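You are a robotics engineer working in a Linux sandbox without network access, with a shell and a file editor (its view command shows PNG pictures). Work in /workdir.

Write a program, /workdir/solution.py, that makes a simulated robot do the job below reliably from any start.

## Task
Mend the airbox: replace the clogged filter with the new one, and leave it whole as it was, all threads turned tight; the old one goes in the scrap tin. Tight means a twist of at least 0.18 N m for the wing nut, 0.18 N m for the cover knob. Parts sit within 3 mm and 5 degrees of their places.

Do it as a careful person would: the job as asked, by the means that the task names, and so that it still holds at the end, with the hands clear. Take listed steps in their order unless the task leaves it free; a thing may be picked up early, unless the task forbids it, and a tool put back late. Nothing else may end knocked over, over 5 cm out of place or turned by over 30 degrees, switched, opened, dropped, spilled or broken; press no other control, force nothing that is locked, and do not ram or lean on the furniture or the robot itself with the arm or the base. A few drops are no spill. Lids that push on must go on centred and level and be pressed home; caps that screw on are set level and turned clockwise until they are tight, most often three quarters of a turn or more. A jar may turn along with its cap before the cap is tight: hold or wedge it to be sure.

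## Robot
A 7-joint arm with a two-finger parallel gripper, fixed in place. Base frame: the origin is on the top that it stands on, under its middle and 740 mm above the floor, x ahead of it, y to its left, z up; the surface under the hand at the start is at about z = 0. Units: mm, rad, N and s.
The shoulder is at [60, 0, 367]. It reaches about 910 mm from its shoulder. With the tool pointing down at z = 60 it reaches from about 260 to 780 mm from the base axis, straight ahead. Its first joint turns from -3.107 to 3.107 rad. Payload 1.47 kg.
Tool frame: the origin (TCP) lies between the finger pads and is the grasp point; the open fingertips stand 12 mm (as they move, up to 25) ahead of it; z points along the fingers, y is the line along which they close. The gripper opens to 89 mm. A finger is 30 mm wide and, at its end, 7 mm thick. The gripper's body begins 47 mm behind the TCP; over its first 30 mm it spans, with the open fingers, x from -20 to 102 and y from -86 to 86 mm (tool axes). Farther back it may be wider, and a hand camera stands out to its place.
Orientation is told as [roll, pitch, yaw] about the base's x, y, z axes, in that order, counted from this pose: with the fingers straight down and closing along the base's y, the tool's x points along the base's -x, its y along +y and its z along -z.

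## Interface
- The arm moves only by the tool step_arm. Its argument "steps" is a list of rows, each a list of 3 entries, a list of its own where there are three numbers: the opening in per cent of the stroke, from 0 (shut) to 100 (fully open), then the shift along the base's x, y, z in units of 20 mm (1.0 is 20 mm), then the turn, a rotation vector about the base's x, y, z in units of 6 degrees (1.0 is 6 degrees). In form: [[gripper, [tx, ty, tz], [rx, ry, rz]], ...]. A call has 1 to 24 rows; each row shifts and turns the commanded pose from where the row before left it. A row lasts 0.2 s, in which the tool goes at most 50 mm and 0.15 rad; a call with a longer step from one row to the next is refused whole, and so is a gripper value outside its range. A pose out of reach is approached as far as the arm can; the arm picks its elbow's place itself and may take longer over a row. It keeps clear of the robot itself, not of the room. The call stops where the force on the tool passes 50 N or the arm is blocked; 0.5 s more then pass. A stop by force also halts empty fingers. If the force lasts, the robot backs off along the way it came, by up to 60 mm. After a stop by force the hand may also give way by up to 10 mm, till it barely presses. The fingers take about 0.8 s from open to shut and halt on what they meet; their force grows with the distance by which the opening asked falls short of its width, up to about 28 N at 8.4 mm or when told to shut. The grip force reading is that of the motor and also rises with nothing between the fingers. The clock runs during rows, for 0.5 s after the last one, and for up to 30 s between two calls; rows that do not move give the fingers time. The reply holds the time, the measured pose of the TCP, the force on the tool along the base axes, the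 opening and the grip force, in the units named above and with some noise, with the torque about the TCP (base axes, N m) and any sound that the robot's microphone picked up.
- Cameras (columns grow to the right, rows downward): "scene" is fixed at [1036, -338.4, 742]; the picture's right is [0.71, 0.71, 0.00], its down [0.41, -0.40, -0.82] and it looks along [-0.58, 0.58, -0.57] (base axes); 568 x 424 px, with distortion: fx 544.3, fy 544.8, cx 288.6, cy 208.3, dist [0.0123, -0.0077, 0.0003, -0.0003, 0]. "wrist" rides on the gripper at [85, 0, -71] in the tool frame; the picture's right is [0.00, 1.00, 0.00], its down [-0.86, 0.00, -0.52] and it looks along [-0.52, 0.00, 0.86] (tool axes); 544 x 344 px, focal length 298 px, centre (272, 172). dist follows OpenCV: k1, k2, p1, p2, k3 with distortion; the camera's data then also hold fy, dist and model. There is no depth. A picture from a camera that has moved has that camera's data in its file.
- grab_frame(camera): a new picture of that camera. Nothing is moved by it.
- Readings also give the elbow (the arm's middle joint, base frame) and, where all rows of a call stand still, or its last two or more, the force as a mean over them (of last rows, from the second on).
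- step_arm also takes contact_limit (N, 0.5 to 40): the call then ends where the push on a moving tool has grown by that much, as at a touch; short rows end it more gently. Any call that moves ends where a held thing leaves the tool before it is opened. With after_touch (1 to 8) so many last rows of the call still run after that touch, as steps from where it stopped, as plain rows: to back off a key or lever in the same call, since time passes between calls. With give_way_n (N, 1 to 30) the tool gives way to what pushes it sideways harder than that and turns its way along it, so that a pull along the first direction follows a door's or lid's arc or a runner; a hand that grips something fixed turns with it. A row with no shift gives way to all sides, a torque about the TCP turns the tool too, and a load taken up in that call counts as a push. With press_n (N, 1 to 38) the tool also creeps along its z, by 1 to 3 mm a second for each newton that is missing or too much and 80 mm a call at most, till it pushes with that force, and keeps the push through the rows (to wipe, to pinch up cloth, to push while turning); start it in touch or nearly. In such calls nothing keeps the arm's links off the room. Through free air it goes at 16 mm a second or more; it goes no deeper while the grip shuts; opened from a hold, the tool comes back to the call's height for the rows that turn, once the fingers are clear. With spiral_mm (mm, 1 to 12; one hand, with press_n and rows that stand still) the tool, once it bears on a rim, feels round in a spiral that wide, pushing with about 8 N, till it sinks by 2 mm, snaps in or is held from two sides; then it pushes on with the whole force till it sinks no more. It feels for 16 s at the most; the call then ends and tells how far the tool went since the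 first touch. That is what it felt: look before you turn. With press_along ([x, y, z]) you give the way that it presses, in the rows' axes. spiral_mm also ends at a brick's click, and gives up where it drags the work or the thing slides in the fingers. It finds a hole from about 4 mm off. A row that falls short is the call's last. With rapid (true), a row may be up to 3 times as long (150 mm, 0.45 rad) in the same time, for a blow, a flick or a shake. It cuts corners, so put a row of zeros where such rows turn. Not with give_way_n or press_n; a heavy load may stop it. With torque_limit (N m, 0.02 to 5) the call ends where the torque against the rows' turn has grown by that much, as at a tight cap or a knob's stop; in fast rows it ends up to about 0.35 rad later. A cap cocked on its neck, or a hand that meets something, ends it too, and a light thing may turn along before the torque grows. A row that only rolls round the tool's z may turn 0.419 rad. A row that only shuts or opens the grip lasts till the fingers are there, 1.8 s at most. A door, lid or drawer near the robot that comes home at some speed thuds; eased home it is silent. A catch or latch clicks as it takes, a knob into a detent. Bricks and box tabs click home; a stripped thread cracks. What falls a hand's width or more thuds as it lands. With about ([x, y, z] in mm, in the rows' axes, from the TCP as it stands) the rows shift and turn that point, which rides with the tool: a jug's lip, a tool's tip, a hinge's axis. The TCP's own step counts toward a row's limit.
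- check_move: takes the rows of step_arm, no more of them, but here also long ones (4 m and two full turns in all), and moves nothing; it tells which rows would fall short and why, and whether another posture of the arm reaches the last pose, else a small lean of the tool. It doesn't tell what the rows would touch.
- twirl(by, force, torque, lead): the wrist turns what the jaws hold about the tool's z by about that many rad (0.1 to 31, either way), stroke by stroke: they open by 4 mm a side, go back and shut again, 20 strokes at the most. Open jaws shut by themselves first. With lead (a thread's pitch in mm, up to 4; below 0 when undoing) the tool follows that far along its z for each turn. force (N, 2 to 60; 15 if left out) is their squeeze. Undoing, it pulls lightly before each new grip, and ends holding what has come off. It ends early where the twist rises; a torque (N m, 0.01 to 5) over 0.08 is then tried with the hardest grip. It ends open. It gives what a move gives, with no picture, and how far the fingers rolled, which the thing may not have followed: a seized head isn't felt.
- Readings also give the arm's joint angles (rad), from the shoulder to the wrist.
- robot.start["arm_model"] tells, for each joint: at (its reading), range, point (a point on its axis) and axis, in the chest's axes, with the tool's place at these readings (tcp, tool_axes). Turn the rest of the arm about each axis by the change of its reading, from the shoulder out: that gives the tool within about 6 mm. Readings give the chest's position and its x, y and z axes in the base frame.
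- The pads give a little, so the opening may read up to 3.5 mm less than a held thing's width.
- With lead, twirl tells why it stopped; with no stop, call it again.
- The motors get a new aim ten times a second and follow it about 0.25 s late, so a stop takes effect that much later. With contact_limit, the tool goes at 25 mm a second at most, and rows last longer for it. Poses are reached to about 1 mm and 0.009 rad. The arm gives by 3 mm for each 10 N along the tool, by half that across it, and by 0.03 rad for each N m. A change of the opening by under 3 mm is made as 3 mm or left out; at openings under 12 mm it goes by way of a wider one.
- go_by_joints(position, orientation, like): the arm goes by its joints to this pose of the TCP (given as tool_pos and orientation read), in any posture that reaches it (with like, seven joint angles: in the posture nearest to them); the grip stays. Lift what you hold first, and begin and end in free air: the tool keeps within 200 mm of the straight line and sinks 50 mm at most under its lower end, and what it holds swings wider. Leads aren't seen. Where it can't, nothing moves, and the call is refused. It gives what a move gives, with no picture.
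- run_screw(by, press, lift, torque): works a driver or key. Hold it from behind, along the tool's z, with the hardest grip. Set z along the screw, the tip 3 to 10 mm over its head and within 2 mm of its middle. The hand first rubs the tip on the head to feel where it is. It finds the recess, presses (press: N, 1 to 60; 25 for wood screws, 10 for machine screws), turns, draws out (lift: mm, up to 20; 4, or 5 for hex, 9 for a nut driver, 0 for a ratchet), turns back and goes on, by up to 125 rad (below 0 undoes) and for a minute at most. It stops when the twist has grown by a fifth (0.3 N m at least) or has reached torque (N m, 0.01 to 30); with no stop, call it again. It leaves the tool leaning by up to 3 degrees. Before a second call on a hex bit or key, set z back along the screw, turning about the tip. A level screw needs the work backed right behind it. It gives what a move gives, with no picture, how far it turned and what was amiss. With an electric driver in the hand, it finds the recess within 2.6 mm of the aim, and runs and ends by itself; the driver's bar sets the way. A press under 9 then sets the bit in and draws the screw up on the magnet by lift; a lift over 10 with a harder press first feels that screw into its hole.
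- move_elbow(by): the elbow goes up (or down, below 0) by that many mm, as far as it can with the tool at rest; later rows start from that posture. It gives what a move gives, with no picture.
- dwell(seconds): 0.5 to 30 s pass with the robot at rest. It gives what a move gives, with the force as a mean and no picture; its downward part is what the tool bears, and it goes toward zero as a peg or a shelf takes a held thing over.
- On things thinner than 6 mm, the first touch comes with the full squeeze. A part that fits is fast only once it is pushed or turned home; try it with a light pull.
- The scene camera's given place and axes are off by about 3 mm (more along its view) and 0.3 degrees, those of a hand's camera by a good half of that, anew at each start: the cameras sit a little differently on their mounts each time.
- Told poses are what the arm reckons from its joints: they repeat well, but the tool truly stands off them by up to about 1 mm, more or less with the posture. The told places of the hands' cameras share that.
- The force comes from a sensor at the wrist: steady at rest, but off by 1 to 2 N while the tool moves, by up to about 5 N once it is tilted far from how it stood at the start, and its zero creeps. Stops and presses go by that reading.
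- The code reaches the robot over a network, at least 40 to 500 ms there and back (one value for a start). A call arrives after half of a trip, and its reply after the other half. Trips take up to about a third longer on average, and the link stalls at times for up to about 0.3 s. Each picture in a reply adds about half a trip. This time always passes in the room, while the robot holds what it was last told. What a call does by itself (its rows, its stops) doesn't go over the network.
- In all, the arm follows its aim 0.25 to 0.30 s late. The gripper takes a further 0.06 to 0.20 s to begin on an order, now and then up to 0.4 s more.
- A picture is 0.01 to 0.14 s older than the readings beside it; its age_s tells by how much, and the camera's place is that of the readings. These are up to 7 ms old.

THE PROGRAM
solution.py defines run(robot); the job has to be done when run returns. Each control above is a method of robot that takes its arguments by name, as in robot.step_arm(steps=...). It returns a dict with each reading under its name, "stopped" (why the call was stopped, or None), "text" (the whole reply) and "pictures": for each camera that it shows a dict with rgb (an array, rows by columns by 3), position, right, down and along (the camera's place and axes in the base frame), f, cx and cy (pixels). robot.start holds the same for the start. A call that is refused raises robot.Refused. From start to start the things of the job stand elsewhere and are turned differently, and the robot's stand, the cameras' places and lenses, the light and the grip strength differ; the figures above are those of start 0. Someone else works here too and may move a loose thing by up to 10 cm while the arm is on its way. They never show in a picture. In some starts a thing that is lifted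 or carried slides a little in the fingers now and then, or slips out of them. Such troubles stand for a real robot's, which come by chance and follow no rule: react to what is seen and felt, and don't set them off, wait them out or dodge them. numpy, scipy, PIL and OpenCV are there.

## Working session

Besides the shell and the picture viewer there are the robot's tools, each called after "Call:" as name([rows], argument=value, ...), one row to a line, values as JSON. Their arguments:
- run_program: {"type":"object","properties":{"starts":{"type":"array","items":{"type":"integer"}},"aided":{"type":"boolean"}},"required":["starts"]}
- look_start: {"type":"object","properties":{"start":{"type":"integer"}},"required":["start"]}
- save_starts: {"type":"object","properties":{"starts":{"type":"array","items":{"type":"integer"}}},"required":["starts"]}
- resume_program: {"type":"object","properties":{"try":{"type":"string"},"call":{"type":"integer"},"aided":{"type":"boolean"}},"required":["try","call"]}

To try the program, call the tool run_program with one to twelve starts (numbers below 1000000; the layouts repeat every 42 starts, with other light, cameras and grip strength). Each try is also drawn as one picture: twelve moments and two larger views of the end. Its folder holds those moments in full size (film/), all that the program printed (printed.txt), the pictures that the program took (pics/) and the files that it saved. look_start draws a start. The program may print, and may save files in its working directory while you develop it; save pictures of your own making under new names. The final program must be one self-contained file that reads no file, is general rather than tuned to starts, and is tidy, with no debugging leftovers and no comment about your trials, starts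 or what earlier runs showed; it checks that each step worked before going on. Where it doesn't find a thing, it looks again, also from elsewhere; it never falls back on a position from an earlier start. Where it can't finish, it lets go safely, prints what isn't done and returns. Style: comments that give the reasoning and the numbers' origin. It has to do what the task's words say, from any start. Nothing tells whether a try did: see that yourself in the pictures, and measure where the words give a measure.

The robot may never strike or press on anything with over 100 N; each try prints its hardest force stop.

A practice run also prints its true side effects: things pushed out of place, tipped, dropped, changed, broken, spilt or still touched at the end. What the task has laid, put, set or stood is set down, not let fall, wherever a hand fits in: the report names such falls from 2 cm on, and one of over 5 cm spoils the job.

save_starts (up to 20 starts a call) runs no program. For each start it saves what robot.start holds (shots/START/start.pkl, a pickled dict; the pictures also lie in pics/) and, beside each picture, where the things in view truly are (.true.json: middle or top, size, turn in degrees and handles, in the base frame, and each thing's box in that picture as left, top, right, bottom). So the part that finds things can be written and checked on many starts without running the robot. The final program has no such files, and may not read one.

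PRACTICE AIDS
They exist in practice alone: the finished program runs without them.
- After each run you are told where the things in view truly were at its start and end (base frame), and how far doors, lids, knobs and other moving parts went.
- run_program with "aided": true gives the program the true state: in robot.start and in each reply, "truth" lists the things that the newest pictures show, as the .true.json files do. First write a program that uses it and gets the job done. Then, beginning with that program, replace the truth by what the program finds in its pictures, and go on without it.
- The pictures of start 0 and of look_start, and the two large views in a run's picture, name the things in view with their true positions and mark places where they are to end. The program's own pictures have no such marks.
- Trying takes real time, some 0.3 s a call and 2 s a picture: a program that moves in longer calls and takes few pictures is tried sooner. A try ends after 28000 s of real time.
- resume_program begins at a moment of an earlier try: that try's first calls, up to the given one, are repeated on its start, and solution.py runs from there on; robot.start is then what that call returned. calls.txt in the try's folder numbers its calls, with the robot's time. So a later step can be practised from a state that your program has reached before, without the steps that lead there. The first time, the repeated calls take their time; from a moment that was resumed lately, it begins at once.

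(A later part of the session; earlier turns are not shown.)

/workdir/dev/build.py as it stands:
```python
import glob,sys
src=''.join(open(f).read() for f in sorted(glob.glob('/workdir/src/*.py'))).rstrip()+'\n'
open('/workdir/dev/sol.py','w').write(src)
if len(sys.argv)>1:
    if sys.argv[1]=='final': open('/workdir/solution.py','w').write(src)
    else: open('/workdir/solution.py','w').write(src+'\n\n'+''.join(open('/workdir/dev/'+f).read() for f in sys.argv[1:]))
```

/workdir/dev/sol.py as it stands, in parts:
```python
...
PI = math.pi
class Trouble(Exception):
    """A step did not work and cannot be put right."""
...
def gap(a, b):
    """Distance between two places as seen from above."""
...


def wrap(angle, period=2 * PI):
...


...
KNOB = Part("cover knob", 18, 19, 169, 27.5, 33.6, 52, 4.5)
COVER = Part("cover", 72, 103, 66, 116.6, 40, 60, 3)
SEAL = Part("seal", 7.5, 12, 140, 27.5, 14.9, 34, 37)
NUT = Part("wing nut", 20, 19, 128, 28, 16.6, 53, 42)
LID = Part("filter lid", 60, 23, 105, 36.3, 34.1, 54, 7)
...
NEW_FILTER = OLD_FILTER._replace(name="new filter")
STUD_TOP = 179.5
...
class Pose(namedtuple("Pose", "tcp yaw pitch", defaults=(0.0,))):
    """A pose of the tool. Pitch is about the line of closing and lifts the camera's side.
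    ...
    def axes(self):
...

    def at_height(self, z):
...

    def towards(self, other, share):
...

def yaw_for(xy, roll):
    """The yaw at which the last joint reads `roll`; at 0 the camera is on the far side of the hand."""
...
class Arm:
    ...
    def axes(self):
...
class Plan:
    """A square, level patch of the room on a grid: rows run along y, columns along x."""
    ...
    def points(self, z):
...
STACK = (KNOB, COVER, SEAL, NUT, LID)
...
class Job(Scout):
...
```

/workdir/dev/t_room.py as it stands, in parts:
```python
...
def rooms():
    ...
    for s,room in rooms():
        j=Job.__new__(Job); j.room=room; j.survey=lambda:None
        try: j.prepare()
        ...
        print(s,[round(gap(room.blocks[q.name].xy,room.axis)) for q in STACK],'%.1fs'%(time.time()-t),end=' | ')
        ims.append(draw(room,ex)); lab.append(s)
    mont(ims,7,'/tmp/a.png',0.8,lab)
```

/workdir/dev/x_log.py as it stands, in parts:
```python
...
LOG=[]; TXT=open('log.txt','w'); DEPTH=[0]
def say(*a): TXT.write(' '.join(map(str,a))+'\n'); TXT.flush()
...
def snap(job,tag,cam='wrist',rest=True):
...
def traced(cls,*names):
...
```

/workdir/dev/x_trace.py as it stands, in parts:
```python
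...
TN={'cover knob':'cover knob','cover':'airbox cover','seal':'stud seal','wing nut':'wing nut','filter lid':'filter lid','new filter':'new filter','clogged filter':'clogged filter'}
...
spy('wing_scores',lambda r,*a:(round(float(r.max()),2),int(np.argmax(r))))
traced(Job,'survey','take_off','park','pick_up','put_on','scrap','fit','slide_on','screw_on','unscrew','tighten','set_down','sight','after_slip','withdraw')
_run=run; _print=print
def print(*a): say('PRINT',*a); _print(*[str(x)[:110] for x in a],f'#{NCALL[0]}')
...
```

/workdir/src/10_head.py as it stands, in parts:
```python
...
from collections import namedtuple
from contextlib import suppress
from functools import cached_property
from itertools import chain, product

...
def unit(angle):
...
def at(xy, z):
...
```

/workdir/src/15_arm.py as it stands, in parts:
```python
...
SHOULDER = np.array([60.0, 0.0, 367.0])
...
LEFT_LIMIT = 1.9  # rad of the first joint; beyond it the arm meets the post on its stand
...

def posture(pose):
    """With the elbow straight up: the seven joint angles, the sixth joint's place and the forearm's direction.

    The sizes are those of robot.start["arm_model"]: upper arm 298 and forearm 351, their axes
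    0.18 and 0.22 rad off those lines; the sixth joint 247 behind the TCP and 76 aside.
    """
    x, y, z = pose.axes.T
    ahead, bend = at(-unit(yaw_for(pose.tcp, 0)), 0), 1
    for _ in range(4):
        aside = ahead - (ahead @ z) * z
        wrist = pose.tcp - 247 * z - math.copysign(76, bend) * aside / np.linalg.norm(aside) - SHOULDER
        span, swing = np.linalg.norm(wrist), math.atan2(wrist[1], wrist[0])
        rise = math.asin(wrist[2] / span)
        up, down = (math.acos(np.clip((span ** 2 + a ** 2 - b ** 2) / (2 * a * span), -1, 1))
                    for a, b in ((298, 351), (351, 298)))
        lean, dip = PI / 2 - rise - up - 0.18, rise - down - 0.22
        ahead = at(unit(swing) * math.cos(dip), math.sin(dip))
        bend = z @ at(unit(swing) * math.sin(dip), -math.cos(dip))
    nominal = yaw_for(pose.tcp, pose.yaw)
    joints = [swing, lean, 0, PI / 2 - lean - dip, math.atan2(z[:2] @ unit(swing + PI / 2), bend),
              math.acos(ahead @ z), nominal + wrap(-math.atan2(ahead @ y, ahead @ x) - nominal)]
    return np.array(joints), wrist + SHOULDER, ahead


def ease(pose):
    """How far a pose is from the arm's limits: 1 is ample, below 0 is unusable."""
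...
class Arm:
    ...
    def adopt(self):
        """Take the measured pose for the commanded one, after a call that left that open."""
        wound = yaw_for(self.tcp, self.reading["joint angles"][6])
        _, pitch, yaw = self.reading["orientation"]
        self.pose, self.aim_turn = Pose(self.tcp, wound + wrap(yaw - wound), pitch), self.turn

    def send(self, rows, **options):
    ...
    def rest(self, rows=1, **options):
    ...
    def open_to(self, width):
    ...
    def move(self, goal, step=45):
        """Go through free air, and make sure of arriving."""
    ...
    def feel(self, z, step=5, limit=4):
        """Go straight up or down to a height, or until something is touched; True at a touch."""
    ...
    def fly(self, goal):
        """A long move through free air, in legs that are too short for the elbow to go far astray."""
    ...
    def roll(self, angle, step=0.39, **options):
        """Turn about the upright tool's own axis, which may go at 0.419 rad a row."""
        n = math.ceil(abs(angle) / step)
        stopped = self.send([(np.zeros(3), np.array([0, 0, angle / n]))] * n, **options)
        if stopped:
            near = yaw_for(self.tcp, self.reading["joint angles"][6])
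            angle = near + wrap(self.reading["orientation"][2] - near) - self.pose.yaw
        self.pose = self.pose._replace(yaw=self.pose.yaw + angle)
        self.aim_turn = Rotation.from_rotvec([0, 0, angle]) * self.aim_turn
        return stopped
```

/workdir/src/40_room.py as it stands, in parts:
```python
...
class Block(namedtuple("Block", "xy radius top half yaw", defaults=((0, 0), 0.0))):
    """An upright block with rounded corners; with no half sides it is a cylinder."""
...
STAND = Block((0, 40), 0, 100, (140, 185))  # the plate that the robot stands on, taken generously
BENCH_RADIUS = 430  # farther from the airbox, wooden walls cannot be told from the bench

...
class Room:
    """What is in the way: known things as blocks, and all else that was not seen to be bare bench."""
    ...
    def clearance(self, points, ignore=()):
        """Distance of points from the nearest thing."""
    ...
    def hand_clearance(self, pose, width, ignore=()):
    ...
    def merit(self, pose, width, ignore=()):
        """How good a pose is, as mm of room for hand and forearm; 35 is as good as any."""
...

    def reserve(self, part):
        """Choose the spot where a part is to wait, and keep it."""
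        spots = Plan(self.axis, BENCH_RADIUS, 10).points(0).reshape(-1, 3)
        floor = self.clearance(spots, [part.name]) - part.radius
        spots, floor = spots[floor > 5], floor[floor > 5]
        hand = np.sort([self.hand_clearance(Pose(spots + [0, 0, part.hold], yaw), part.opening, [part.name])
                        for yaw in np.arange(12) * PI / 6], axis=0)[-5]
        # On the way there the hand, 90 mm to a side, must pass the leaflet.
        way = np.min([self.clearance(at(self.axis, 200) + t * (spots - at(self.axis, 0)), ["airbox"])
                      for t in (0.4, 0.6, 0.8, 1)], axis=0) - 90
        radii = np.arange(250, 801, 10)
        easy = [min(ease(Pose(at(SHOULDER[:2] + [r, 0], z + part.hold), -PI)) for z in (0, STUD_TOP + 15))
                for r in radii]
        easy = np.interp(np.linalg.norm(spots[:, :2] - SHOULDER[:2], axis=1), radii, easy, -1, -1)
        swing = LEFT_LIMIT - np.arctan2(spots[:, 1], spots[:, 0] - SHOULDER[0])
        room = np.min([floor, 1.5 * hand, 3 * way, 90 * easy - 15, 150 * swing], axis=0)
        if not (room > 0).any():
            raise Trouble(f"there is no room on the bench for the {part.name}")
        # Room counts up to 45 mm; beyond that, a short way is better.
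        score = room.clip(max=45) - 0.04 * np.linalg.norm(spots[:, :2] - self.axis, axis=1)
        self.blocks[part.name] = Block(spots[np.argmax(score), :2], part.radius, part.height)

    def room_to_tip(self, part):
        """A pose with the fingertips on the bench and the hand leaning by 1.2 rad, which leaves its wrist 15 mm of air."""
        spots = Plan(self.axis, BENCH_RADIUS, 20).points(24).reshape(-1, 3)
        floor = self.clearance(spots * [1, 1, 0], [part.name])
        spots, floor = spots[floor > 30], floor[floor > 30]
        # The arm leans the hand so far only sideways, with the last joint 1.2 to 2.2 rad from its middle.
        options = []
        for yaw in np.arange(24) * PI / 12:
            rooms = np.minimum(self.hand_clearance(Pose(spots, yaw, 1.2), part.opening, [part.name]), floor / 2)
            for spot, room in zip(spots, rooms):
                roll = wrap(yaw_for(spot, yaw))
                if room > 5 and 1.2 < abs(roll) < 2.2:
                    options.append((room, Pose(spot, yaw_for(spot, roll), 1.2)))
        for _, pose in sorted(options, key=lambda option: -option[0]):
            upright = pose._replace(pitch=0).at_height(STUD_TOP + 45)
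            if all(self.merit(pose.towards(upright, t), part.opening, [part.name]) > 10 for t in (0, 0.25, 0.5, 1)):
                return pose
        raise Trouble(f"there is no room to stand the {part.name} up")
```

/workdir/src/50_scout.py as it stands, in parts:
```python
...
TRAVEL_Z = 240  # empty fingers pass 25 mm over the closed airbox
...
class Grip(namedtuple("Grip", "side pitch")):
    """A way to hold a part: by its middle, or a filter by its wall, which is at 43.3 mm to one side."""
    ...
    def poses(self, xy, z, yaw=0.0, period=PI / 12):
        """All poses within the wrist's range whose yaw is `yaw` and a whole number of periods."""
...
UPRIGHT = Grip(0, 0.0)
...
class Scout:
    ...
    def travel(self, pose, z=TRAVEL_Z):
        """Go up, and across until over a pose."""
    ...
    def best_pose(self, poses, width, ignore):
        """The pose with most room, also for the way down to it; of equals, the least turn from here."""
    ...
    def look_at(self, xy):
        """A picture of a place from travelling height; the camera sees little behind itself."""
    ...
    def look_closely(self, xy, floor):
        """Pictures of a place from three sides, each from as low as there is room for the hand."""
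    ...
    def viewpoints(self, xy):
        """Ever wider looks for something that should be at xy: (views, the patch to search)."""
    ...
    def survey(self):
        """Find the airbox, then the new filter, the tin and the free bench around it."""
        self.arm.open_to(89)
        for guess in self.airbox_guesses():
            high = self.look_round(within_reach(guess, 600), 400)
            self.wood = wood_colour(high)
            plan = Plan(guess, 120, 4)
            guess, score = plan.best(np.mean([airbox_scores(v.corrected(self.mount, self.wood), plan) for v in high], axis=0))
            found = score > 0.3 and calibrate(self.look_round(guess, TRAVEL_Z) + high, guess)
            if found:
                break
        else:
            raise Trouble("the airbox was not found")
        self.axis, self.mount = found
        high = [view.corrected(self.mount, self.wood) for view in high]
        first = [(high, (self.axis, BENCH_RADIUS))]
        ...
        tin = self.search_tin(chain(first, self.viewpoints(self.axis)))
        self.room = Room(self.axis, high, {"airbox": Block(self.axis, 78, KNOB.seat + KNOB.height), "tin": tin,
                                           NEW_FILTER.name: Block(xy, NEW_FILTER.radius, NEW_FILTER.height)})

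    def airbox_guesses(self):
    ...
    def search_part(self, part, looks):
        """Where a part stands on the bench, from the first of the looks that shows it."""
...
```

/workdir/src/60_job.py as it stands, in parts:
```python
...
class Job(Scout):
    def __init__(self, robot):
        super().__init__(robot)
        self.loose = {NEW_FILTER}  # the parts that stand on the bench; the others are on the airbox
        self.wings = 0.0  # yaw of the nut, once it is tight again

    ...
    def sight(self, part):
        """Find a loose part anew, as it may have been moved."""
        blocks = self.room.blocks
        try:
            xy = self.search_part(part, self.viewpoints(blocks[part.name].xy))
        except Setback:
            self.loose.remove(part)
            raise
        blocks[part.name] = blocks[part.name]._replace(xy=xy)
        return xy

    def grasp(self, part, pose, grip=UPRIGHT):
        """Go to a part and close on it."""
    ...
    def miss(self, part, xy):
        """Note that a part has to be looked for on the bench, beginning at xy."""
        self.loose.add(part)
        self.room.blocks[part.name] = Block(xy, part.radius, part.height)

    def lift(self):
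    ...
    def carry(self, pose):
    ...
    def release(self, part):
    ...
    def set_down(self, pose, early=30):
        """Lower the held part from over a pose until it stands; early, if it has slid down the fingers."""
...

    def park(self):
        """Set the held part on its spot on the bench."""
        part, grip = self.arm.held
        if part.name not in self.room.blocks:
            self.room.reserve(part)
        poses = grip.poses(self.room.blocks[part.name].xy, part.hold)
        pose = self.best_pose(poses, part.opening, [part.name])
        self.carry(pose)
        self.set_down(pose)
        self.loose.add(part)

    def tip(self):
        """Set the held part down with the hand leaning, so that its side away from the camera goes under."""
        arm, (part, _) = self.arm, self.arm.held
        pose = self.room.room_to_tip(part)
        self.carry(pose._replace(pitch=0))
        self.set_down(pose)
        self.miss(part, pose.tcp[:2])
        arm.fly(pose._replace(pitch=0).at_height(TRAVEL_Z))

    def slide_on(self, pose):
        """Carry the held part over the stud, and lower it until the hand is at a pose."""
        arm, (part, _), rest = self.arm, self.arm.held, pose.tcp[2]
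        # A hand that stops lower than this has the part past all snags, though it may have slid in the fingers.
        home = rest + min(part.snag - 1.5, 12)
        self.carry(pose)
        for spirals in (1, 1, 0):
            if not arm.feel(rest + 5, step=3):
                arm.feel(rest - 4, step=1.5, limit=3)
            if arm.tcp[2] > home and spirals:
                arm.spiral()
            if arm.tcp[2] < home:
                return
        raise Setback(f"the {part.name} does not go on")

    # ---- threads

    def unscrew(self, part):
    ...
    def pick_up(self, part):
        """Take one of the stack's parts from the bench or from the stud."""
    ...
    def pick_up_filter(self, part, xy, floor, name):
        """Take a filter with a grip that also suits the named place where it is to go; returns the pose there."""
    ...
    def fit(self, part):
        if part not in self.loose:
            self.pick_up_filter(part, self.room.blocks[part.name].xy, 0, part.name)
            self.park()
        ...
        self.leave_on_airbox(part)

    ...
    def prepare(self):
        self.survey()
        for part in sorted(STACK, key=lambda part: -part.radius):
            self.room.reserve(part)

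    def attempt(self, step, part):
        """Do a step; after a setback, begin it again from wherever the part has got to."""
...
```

View /tmp/a.png

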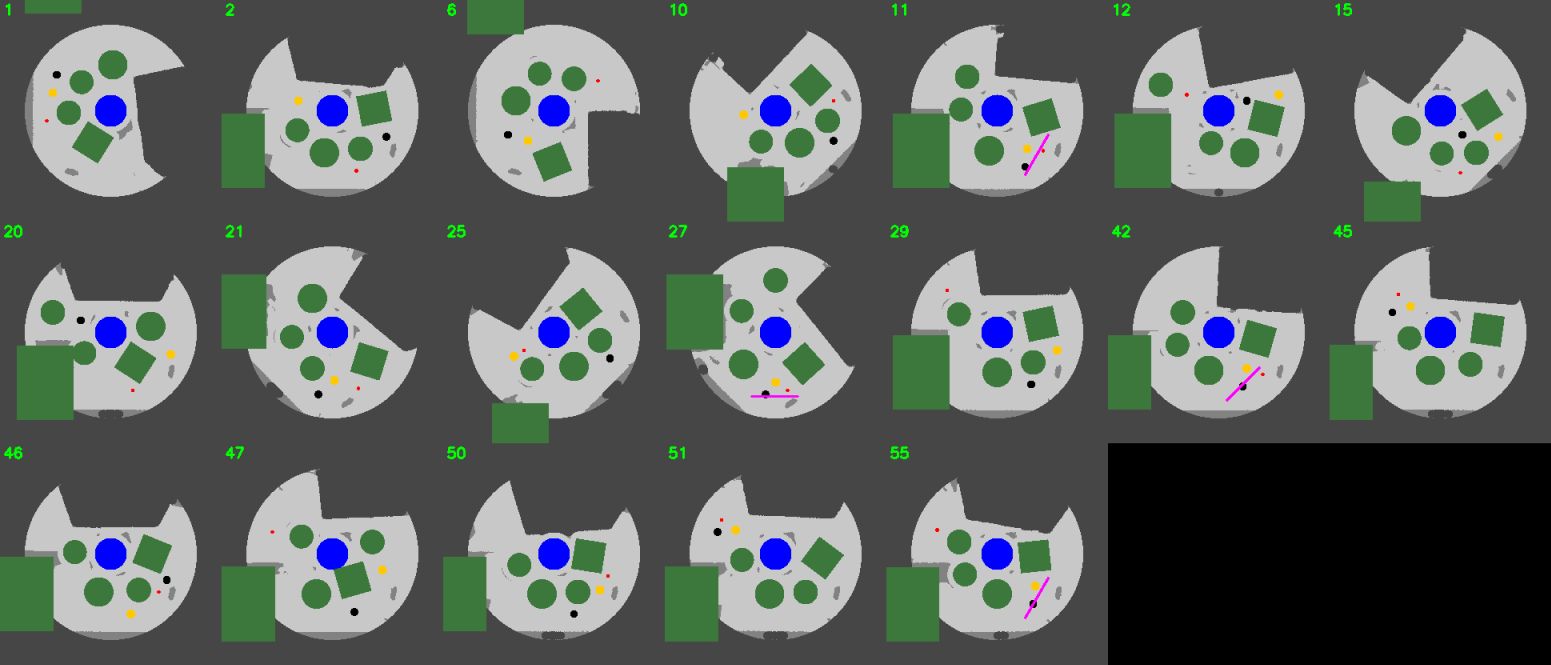

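```bash
cd /workdir && python3 - <<'E'
def sub(f,a,b,n=1):
    t=open(f).read(); assert t.count(a)>=1,(f,a); open(f,'w').write(t.replace(a,b) if n==0 else t.replace(a,b,n))
f='src/40_room.py'
t=open(f).read(); t=t[:t.index('    def room_to_tip')]+'''    def room_to_tip(self, part):
        """A pose with the fingertips on the bench and the hand leaning by LEAN."""
        spots = Plan(self.axis, BENCH_RADIUS, 20).points(0).reshape(-1, 3)
        floor = self.clearance(spots, [part.name])
        tips, floor = spots[floor > 30] + [0, 0, 26], floor[floor > 30]
        options = [(min(hand, room / 2), Pose(tcp, yaw_for(tcp, wrap(yaw_for(tcp, yaw))), LEAN))
                   for yaw in np.arange(24) * PI / 12
                   for tcp, room, hand in zip(tips, floor, self.hand_clearance(Pose(tips, yaw, LEAN), part.opening, [part.name]))
                   if hand > 5]
        for _, pose in sorted(options, key=lambda option: -option[0]):
            upright = pose._replace(pitch=0).at_height(STUD_TOP + 45)
            if all(self.merit(pose.towards(upright, t), part.opening, [part.name]) > 5 for t in (0, 0.25, 0.5, 1)):
                return pose
        raise Trouble(f"there is no room to stand the {part.name} up")


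'''
t=t.replace("BENCH_RADIUS = 430","LEAN = 1.05  # rad; a part on its side falls upright once it is raised by 0.8\nBENCH_RADIUS = 430")
t=t.replace("score = room.clip(max=45) - 0.04 *","score = room.clip(max=35) - 0.08 *")
open(f,'w').write(t)
t=open('dev/t_room.py').read()
a=t.index("        j=Job.__new__"); b=t.index("        ims.append")
t=t[:a]+'''        ex=[];res=''
        for q in STACK:
            try: room.reserve(q)
            except Trouble as e: print(s,e); break
            if q in (KNOB,NUT):
                t=time.time()
                try: p=room.room_to_tip(q); ex+=[(p.tcp,p.tcp-247*p.axes[:,2])]; res+='+'
                except Trouble as e: res+='-'
        print(s,[round(gap(room.blocks[q.name].xy,room.axis)) for q in STACK if q.name in room.blocks],res,end=' | ')
'''+t[b:]
open('dev/t_room.py','w').write(t)
E
python3 dev/build.py; cd dev; time python3 t_room.py
```

```text
1 [180, 200, 218, 252, 327] ++ | 2 [173, 228, 291, 177, 304] +- | 6 [173, 189, 170, 180, 261] ++ | 10 [170, 240, 158, 175, 291] +- | 11 [184, 199, 184, 241, 286] ++ | 12 [194, 291, 277, 322, 166] ++ | 15 [170, 277, 219, 234, 305] ++ | 20 [173, 250, 212, 245, 316] ++ | 21 [173, 186, 194, 215, 291] ++ | 25 [170, 226, 173, 219, 283] +- | 27 [192, 200, 250, 230, 297] ++ | 29 [178, 190, 216, 262, 322] ++ | 42 [173, 211, 175, 220, 263] ++ | 45 [173, 224, 184, 225, 290] ++ | 46 [178, 190, 234, 247, 306] ++ | 47 [177, 206, 220, 250, 323] ++ | 50 there is no room on the bench for the filter lid
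50 [173, 225, 272, 226] +- | 51 [180, 225, 184, 206, 264] ++ | 55 [173, 199, 192, 238, 320] ++ | 
real	0m15.636s
user	0m15.680s
sys	0m0.145s
```

View /tmp/a.png

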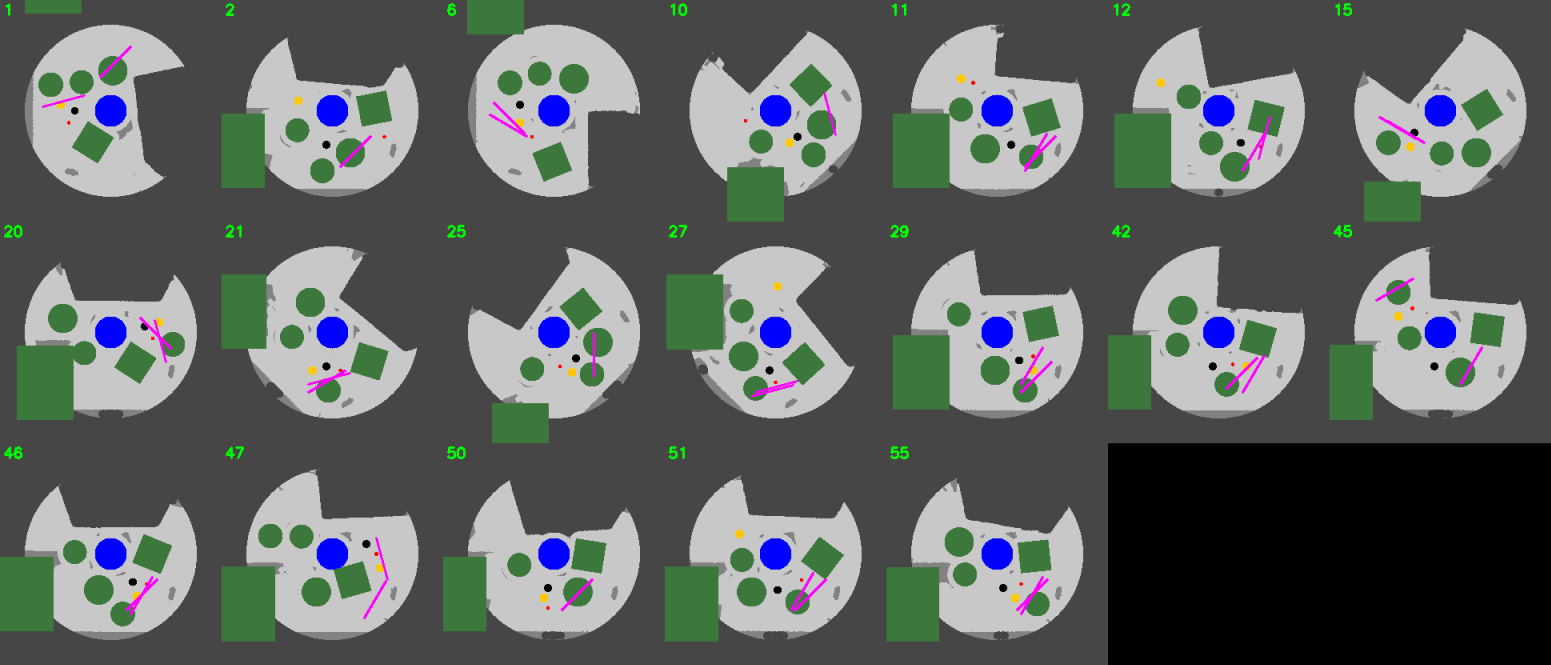

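```bash
cd /workdir && python3 - <<'E'
def sub(f,a,b,n=1):
    t=open(f).read(); assert t.count(a)>=1,(f,a); open(f,'w').write(t.replace(a,b) if n==0 else t.replace(a,b,n))
f='src/40_room.py'
sub(f,'''        # On the way there the hand, 90 mm to a side, must pass the leaflet.
''','''        # On the way there the hand's body is higher than the leaflet, but the part and the fingers' links must pass it.
''')
sub(f,"for t in (0.4, 0.6, 0.8, 1)], axis=0) - 90","for t in (0.4, 0.6, 0.8, 1)], axis=0) - max(part.radius, 60)")
sub(f,"        self.blocks[part.name] = Block(spots[np.argmax(score), :2], part.radius, part.height)","        self.blocks[part.name] = Block(spots[np.argmax(score), :2], part.radius, part.height); self.got=room[np.argmax(score)]")
sub(f,"[part.name]) > 5 for t","[part.name]) > 0 for t")
sub(f,"if hand > 5]","if hand > 0]")
sub(f,"LEAN = 1.05","LEAN = 1.0")
t=open('dev/t_room.py').read()
t=t.replace("            if q in (KNOB,NUT):","            if room.got<30: res+=f'({q.name[-3:]}{room.got:.0f})'\n            if q in (KNOB,NUT):")
open('dev/t_room.py','w').write(t)
E
python3 dev/build.py; cd dev; time python3 t_room.py
```

```text
1 [180, 200, 218, 252, 327] ++(lid29) | 2 [173, 228, 202, 291, 305] +(eal28)+ | 6 [173, 189, 170, 180, 261] ++ | 10 [170, 240, 158, 170, 291] +(eal14)(nut12)+(lid22) | 11 [184, 199, 184, 237, 278] ++ | 12 [194, 215, 244, 262, 326] ++(lid24) | 15 [170, 277, 196, 234, 282] ++(lid26) | 20 [173, 250, 212, 245, 316] ++ | 21 [173, 186, 194, 215, 291] ++ | 25 [170, 226, 173, 219, 212] ++(lid23) | 27 [192, 200, 211, 260, 301] ++ | 29 [178, 190, 216, 262, 327] ++(lid30) | 42 [173, 211, 175, 220, 263] ++ | 45 [173, 224, 184, 225, 278] ++ | 46 [178, 190, 234, 247, 306] ++ | 47 [177, 206, 220, 250, 323] ++ | 50 [173, 225, 272, 226, 247]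 +(nut14)-(lid8) | 51 [180, 225, 184, 202, 264] ++ | 55 [173, 199, 192, 238, 320] ++ | 
real	0m15.182s
user	0m15.134s
sys	0m0.158s
```

```bash
cd /workdir/dev && python3 - <<'E'
from t_room import *
for s,room in rooms():
    out=[]
    for order in (STACK,(KNOB,COVER,LID,NUT,SEAL),(COVER,KNOB,SEAL,NUT,LID),(COVER,KNOB,LID,SEAL,NUT),(COVER,LID,NUT,KNOB,SEAL)):
        for q in STACK: room.blocks.pop(q.name,None)
        g=[]
        for q in order:
            try: room.reserve(q); g.append(room.got)
            except Trouble: g.append(-1)
        out.append('%2.0f '%min(g)+'/'.join('%2.0f'%(gap(room.blocks[q.name].xy,room.axis)/10) for q in (KNOB,SEAL,NUT) if q.name in room.blocks))
    print('%2d'%s,' | '.join(out))
E
```

```text
 1 29 18/22/25 | 36 18/32/26 | 29 18/22/25 | 35 18/25/30 | 34 30/32/30
 2 28 17/20/29 | 34 17/32/29 | 34 21/26/27 | 34 21/26/27 | 34 27/26/20
 6 35 17/17/18 | 35 17/23/21 | 35 18/17/21 | 37 18/20/22 | 36 22/24/18
10 12 17/16/17 | 12 17/16/16 | 10 23/28/30 | 27 23/28/32 | 10 33/17/16
11 36 18/18/24 | 37 18/27/25 | 34 18/23/25 | 36 18/24/25 | 36 28/29/24
12 24 19/24/26 | 27 19/31/26 | 24 19/24/26 | 34 19/25/32 | 24 30/34/30
15 26 17/20/23 | 34 17/28/23 | 27 19/26/27 | 33 19/28/32 | 27 32/32/31
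20 35 17/21/25 | 20 17/25/32 | 17 26/18/33 | 19 26/18/32 | 12 31/16/33
21 35 17/19/21 | 32 17/25/18 | 35 17/19/21 | 34 17/19/25 | 35 27/27/19
25 23 17/17/22 | 28 17/20/28 | 25 22/27/20 | 14 22/20/23 | 15 31/25/20
27 34 19/21/26 | 37 19/29/26 | 34 21/21/27 | 36 21/27/28 | 36 28/27/21
29 30 18/22/26 | 35 18/31/26 | 34 20/25/27 | 37 20/27/31 | 32 31/31/31
42 36 17/17/22 | 35 17/29/25 | 36 18/19/21 | 36 18/19/25 | 35 24/27/21
45 35 17/18/22 | 35 17/32/27 | 36 18/18/24 | 35 18/23/25 | 36 24/25/18
46 32 18/23/25 | 35 18/32/26 | 32 18/24/25 | 35 18/25/31 | 30 29/33/31
47 35 18/22/25 | 35 18/29/28 | 35 18/22/25 | 35 18/27/30 | 35 28/29/25
50  8 17/27/23 |  6 17/16/29 | 27 20/25/27 | 33 20/26/32 | 30 31/33/29
51 35 18/18/20 | 35 18/26/20 | 35 20/19/24 | 35 20/26/28 | 36 27/29/20
55 34 17/19/24 | 32 17/31/25 | 34 17/23/24 | 35 17/24/30 | 35 30/29/24
```

```bash
cd /workdir && python3 - <<'E'
def sub(f,a,b,n=1):
    t=open(f).read(); assert t.count(a)>=1,(f,a); open(f,'w').write(t.replace(a,b) if n==0 else t.replace(a,b,n))
f='src/40_room.py'
t=open(f).read(); t=t[:t.index('    def reserve(self')]+'''    def place(self, part, xy):
        self.blocks[part.name] = Block(xy, part.radius, part.height)

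    def free_spot(self, part):
        """The best place for a part to wait: how much room it has there, and where it is."""
        spots = Plan(self.axis, BENCH_RADIUS, 10).points(0).reshape(-1, 3)
        floor = self.clearance(spots, [part.name]) - part.radius
        spots, floor = spots[floor >= min(5, floor.max())], floor[floor >= min(5, floor.max())]
        hand = np.sort([self.hand_clearance(Pose(spots + [0, 0, part.hold], yaw), part.opening, [part.name])
                        for yaw in np.arange(12) * PI / 6], axis=0)[-5]
        # On the way there the hand's body is higher than the leaflet; the part and the fingers' links must pass it.
        way = np.min([self.clearance(at(self.axis, 200) + t * (spots - at(self.axis, 0)), ["airbox"])
                      for t in (0.4, 0.6, 0.8, 1)], axis=0) - max(part.radius, 60)
        radii = np.arange(250, 801, 10)
        easy = [min(ease(Pose(at(SHOULDER[:2] + [r, 0], z + part.hold), -PI)) for z in (0, STUD_TOP + 15))
                for r in radii]
        easy = np.interp(np.linalg.norm(spots[:, :2] - SHOULDER[:2], axis=1), radii, easy, -1, -1)
        swing = LEFT_LIMIT - np.arctan2(spots[:, 1], spots[:, 0] - SHOULDER[0])
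        room = np.min([floor, 1.5 * hand, 3 * way, 90 * easy - 15, 150 * swing], axis=0)
        # Room counts up to 35 mm; beyond that, nearer the airbox is better, being farther from the bench's edge.
        best = np.argmax(room.clip(max=35) - 0.08 * np.linalg.norm(spots[:, :2] - self.axis, axis=1))
        return room[best], spots[best, :2]

    def share_out(self, orders):
        """Spots for all parts, chosen in the first of the orders that leaves each 22 mm of room, else in the best."""
        plans = []
        for order in orders:
            trial, spots, least = copy(self), {}, 22
            trial.blocks = dict(self.blocks)
            for part in order:
                room, spots[part] = trial.free_spot(part)
                trial.place(part, spots[part])
                least = min(least, room)
            plans.append((least, spots))
        least, spots = max(plans, key=lambda plan: plan[0])
        if least < 0:
            raise Trouble("there is no room on the bench for the parts")
        return spots

    def room_to_lean(self, part):
        """A pose on free bench with the hand leaning by LEAN, and room to get there from upright."""
        spots = Plan(self.axis, BENCH_RADIUS, 20).points(0).reshape(-1, 3)
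        floor = self.clearance(spots, [part.name])
        places, floor, options = spots[floor > 30] + [0, 0, 26], floor[floor > 30], []
        for yaw in np.arange(24) * PI / 12:
            rooms = np.minimum(self.hand_clearance(Pose(places, yaw, LEAN), part.opening, [part.name]), floor / 2)
            options += [(room, Pose(tcp, wound(tcp, yaw), LEAN)) for tcp, room in zip(places, rooms) if room > 0]
        for _, pose in sorted(options, key=lambda option: -option[0]):
            upright = pose._replace(pitch=0).at_height(STUD_TOP + 45)
            if all(self.merit(pose.towards(upright, t), part.opening, [part.name]) > 0 for t in (0, 0.25, 0.5, 1)):
                return pose
        raise Trouble(f"there is no room to stand the {part.name} up")


'''
open(f,'w').write(t)
sub('src/10_head.py','from contextlib import suppress\n','from contextlib import suppress\nfrom copy import copy\n')
sub('src/15_arm.py','''def posture(pose):''','''def wound(xy, yaw):
    """The same yaw, wound so as to be nearest the middle of the last joint's range, and kept within 2.8 rad of it."""
    return yaw_for(xy, np.clip(wrap(yaw_for(xy, yaw)), -2.8, 2.8))


def posture(pose):''')
sub('src/15_arm.py','''        wound = yaw_for(self.tcp, self.reading["joint angles"][6])
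        _, pitch, yaw = self.reading["orientation"]
        self.pose, self.aim_turn = Pose(self.tcp, wound + wrap(yaw - wound), pitch), self.turn
''','''        near = yaw_for(self.tcp, self.reading["joint angles"][6])
        _, pitch, yaw = self.reading["orientation"]
        self.pose, self.aim_turn = Pose(self.tcp, near + wrap(yaw - near), pitch), self.turn
''')
f='src/50_scout.py'
sub(f,'''        self.room = Room(self.axis, high, {"airbox": Block(self.axis, 78, KNOB.seat + KNOB.height), "tin": tin,
                                           NEW_FILTER.name: Block(xy, NEW_FILTER.radius, NEW_FILTER.height)})
''','''        self.room = Room(self.axis, high, {"airbox": Block(self.axis, 78, KNOB.seat + KNOB.height), "tin": tin,
                                           NEW_FILTER.name: Block(xy, NEW_FILTER.radius, NEW_FILTER.height)})
''')
f='src/60_job.py'
sub(f,'''CARRY =''','''# Who chooses a spot on the bench first: those that roll should, but wide ones may have to.
PARKING_ORDERS = (STACK, (COVER, KNOB, SEAL, NUT, LID), (COVER, KNOB, LID, SEAL, NUT))
CARRY =''')
sub(f,'''        self.wings = 0.0''','''        self.spots = {}  # where on the bench each part is to wait
        self.wings = 0.0''')
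sub(f,'''        blocks = self.room.blocks
        try:
            xy = self.search_part(part, self.viewpoints(blocks[part.name].xy))
        except Setback:
            self.loose.remove(part)
            raise
        blocks[part.name] = blocks[part.name]._replace(xy=xy)
        return xy
''','''        try:
            xy = self.search_part(part, self.viewpoints(self.room.blocks[part.name].xy))
        except Setback:
            self.loose.remove(part)
            raise
        self.room.place(part, xy)
        return xy
''')
sub(f,'''        self.room.blocks[part.name] = Block(xy, part.radius, part.height)
''','''        self.room.place(part, xy)
''')
t=open(f).read(); a=t.index('    def park(self'); b=t.index('    def slide_on')
t=t[:a]+'''    def park(self):
        """Set the held part on its spot on the bench."""
        part, grip = self.arm.held
        xy = self.spots[part] if part in self.spots else self.room.free_spot(part)[1]
        pose = self.best_pose(grip.poses(xy, part.hold), part.opening, [part.name])
        self.carry(pose)
        self.set_down(pose)
        self.miss(part, xy)

    def turn_over(self, part, place, tilt, azimuth):
        """Take a fallen part, whose axis tilts towards an azimuth, and set it down on free bench, more upright."""
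        arm, xy, z = self.arm, place[:2], place[2] + 24
        # Held near the fingers' edge that will be lowest, it reaches the bench as soon as they do.
        pose = Pose(at(xy + 8 * unit(azimuth), z), wound(xy, azimuth + PI))
        lean = True
        if tilt == PI:
            # From upside down it has to be raised by 1.1 rad, so the hand starts from a lean the other way.
            pose = self.best_pose(Grip(0, -0.35).poses(xy, z + 5), 60, [part.name])
        elif place[2] or self.room.merit(pose, 60, [part.name]) < 0:
            # Where the hand has no room for that, it only fetches the part; on the airbox, past the stud.
            across = (math.atan2(*(xy - self.axis)[::-1]), PI) if place[2] else ()
            pose, lean = self.best_pose(UPRIGHT.poses(xy, z, *across), 60, [part.name, "airbox"][:1 + bool(place[2])]), False
        self.travel(pose)
        arm.open_to(60)
        arm.move(pose.at_height(pose.tcp[2] + 32), step=30)
        arm.feel(pose.tcp[2])
        arm.open_to(0)
        if arm.width < part.width / 2:
            return self.release(part)
        arm.held, goal = (part, UPRIGHT), self.room.room_to_lean(part)
        upright = goal._replace(pitch=0)
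        self.carry(upright)
        self.set_down(goal if lean else upright)
        self.miss(part, goal.tcp[:2])
        return arm.fly(upright.at_height(TRAVEL_Z))

'''+t[b:]
open(f,'w').write(t)
sub(f,'''        for part in sorted(STACK, key=lambda part: -part.radius):
            self.room.reserve(part)
''','''        self.spots = {NEW_FILTER: self.room.blocks[NEW_FILTER.name].xy, **self.room.share_out(PARKING_ORDERS)}
''')
sub(f,"self.pick_up_filter(part, self.room.blocks[part.name].xy, 0, part.name)","self.pick_up_filter(part, self.spots[part], 0, part.name)")
E
cat > dev/x_dice.py <<'E'
traced(Job,'turn_over','look_closely')
def _run(robot):
    import random
    job=Job(robot); job.prepare(); arm=job.arm
    def truth(part,xy):
        job.look_at(xy)
        for cam in (None,'scene'):
            T=LOG[-1]['truth'] if not cam else snap(job,'x',cam,False)['truth']
            for x in T:
                if x['name']==TN[part.name]: return x
    def note(part,xy,what,az=None):
        n=len(LOG); t=truth(part,xy)
        if not t or t['centre'][2]<0: _print(part.name,what,'lost'); return None
        c=np.array(t['centre'][:2]); job.miss(part,c); job.look_closely(c+np.random.uniform(-3,3,2),0)
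        for e in LOG[n:]: e['case']=(part.name,n,what,az,t)
        say('CASE',part.name,what,t['centre'],t['tilt'],t['yaw'],'moved',round(gap(c,xy))); OUT.append(f"{what}:{t['tilt']}"); return t
    def cycle(part):
        xy=job.spots[part]
        job.pick_up(part) if part is not NUT else job.grasp(part,job.best_pose(UPRIGHT.poses(xy,part.hold,math.radians(truth(part,xy)['yaw'])+PI/2,PI),56,[part.name]))
        goal=job.room.room_to_lean(part); job.carry(goal._replace(pitch=0)); job.set_down(goal); arm.fly(goal._replace(pitch=0).at_height(TRAVEL_Z))
        t=note(part,goal.tcp[:2],'lay',goal.yaw)
        if t and 60<t['tilt']<120:
            job.turn_over(part,at(t['centre'],0),PI/2,goal.yaw); t=note(part,job.room.blocks[part.name].xy,'up')
        for k in range(3):
            if not t: return
            c=np.array(t['centre'][:2])
            if t['tilt']>170 and part is KNOB:
                job.turn_over(part,at(c,0),PI,0); t=note(part,job.room.blocks[part.name].xy,'flip'); continue
            pose=job.best_pose(UPRIGHT.poses(c,25),60,[part.name]); job.travel(pose); arm.open_to(60); arm.move(pose.at_height(60)); arm.feel(25); arm.open_to(0)
            if arm.width<8: job.release(part); t=note(part,c,'missed'); continue
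            arm.held=part,UPRIGHT; p=job.best_pose(UPRIGHT.poses(goal.tcp[:2],25),60,[part.name]); job.carry(p); arm.fly(p._replace(pitch=random.uniform(0,.5)).at_height(25+random.uniform(35,60)))
            arm.held=None; arm.open_to(60); arm.rest(6); arm.move(arm.pose.at_height(TRAVEL_Z)); t=note(part,goal.tcp[:2],'drop')
    for part in (KNOB,COVER,SEAL,NUT):
        OUT=[]
        job.attempt(job.take_off,part)
        if part is not COVER:
            if part is NUT: w=NUT; 
            try: cycle(part)
            except (Setback,Trouble) as e:
                OUT.append(str(e)[:40]); arm.held=None; arm.open_to(60); arm.move(arm.pose.at_height(TRAVEL_Z))
            _print(part.name,*OUT)
_grasp=Job.grasp
def _g(self,part,pose,grip=UPRIGHT):
    if part is NUT and part in self.loose:
        self.travel(pose); self.arm.open_to(60); self.arm.move(pose.at_height(60)); self.arm.feel(28); self.arm.open_to(0); self.arm.held=part,grip
    else: _grasp(self,part,pose,grip)
Job.grasp=_g
E
sed -i "s/traced(Job,'survey'/traced(Job,'survey'/" dev/x_trace.py; python3 dev/build.py x_log.py x_trace.py x_dice.py && python3 dev/undefined.py
```

```text
unused ['STK']
```

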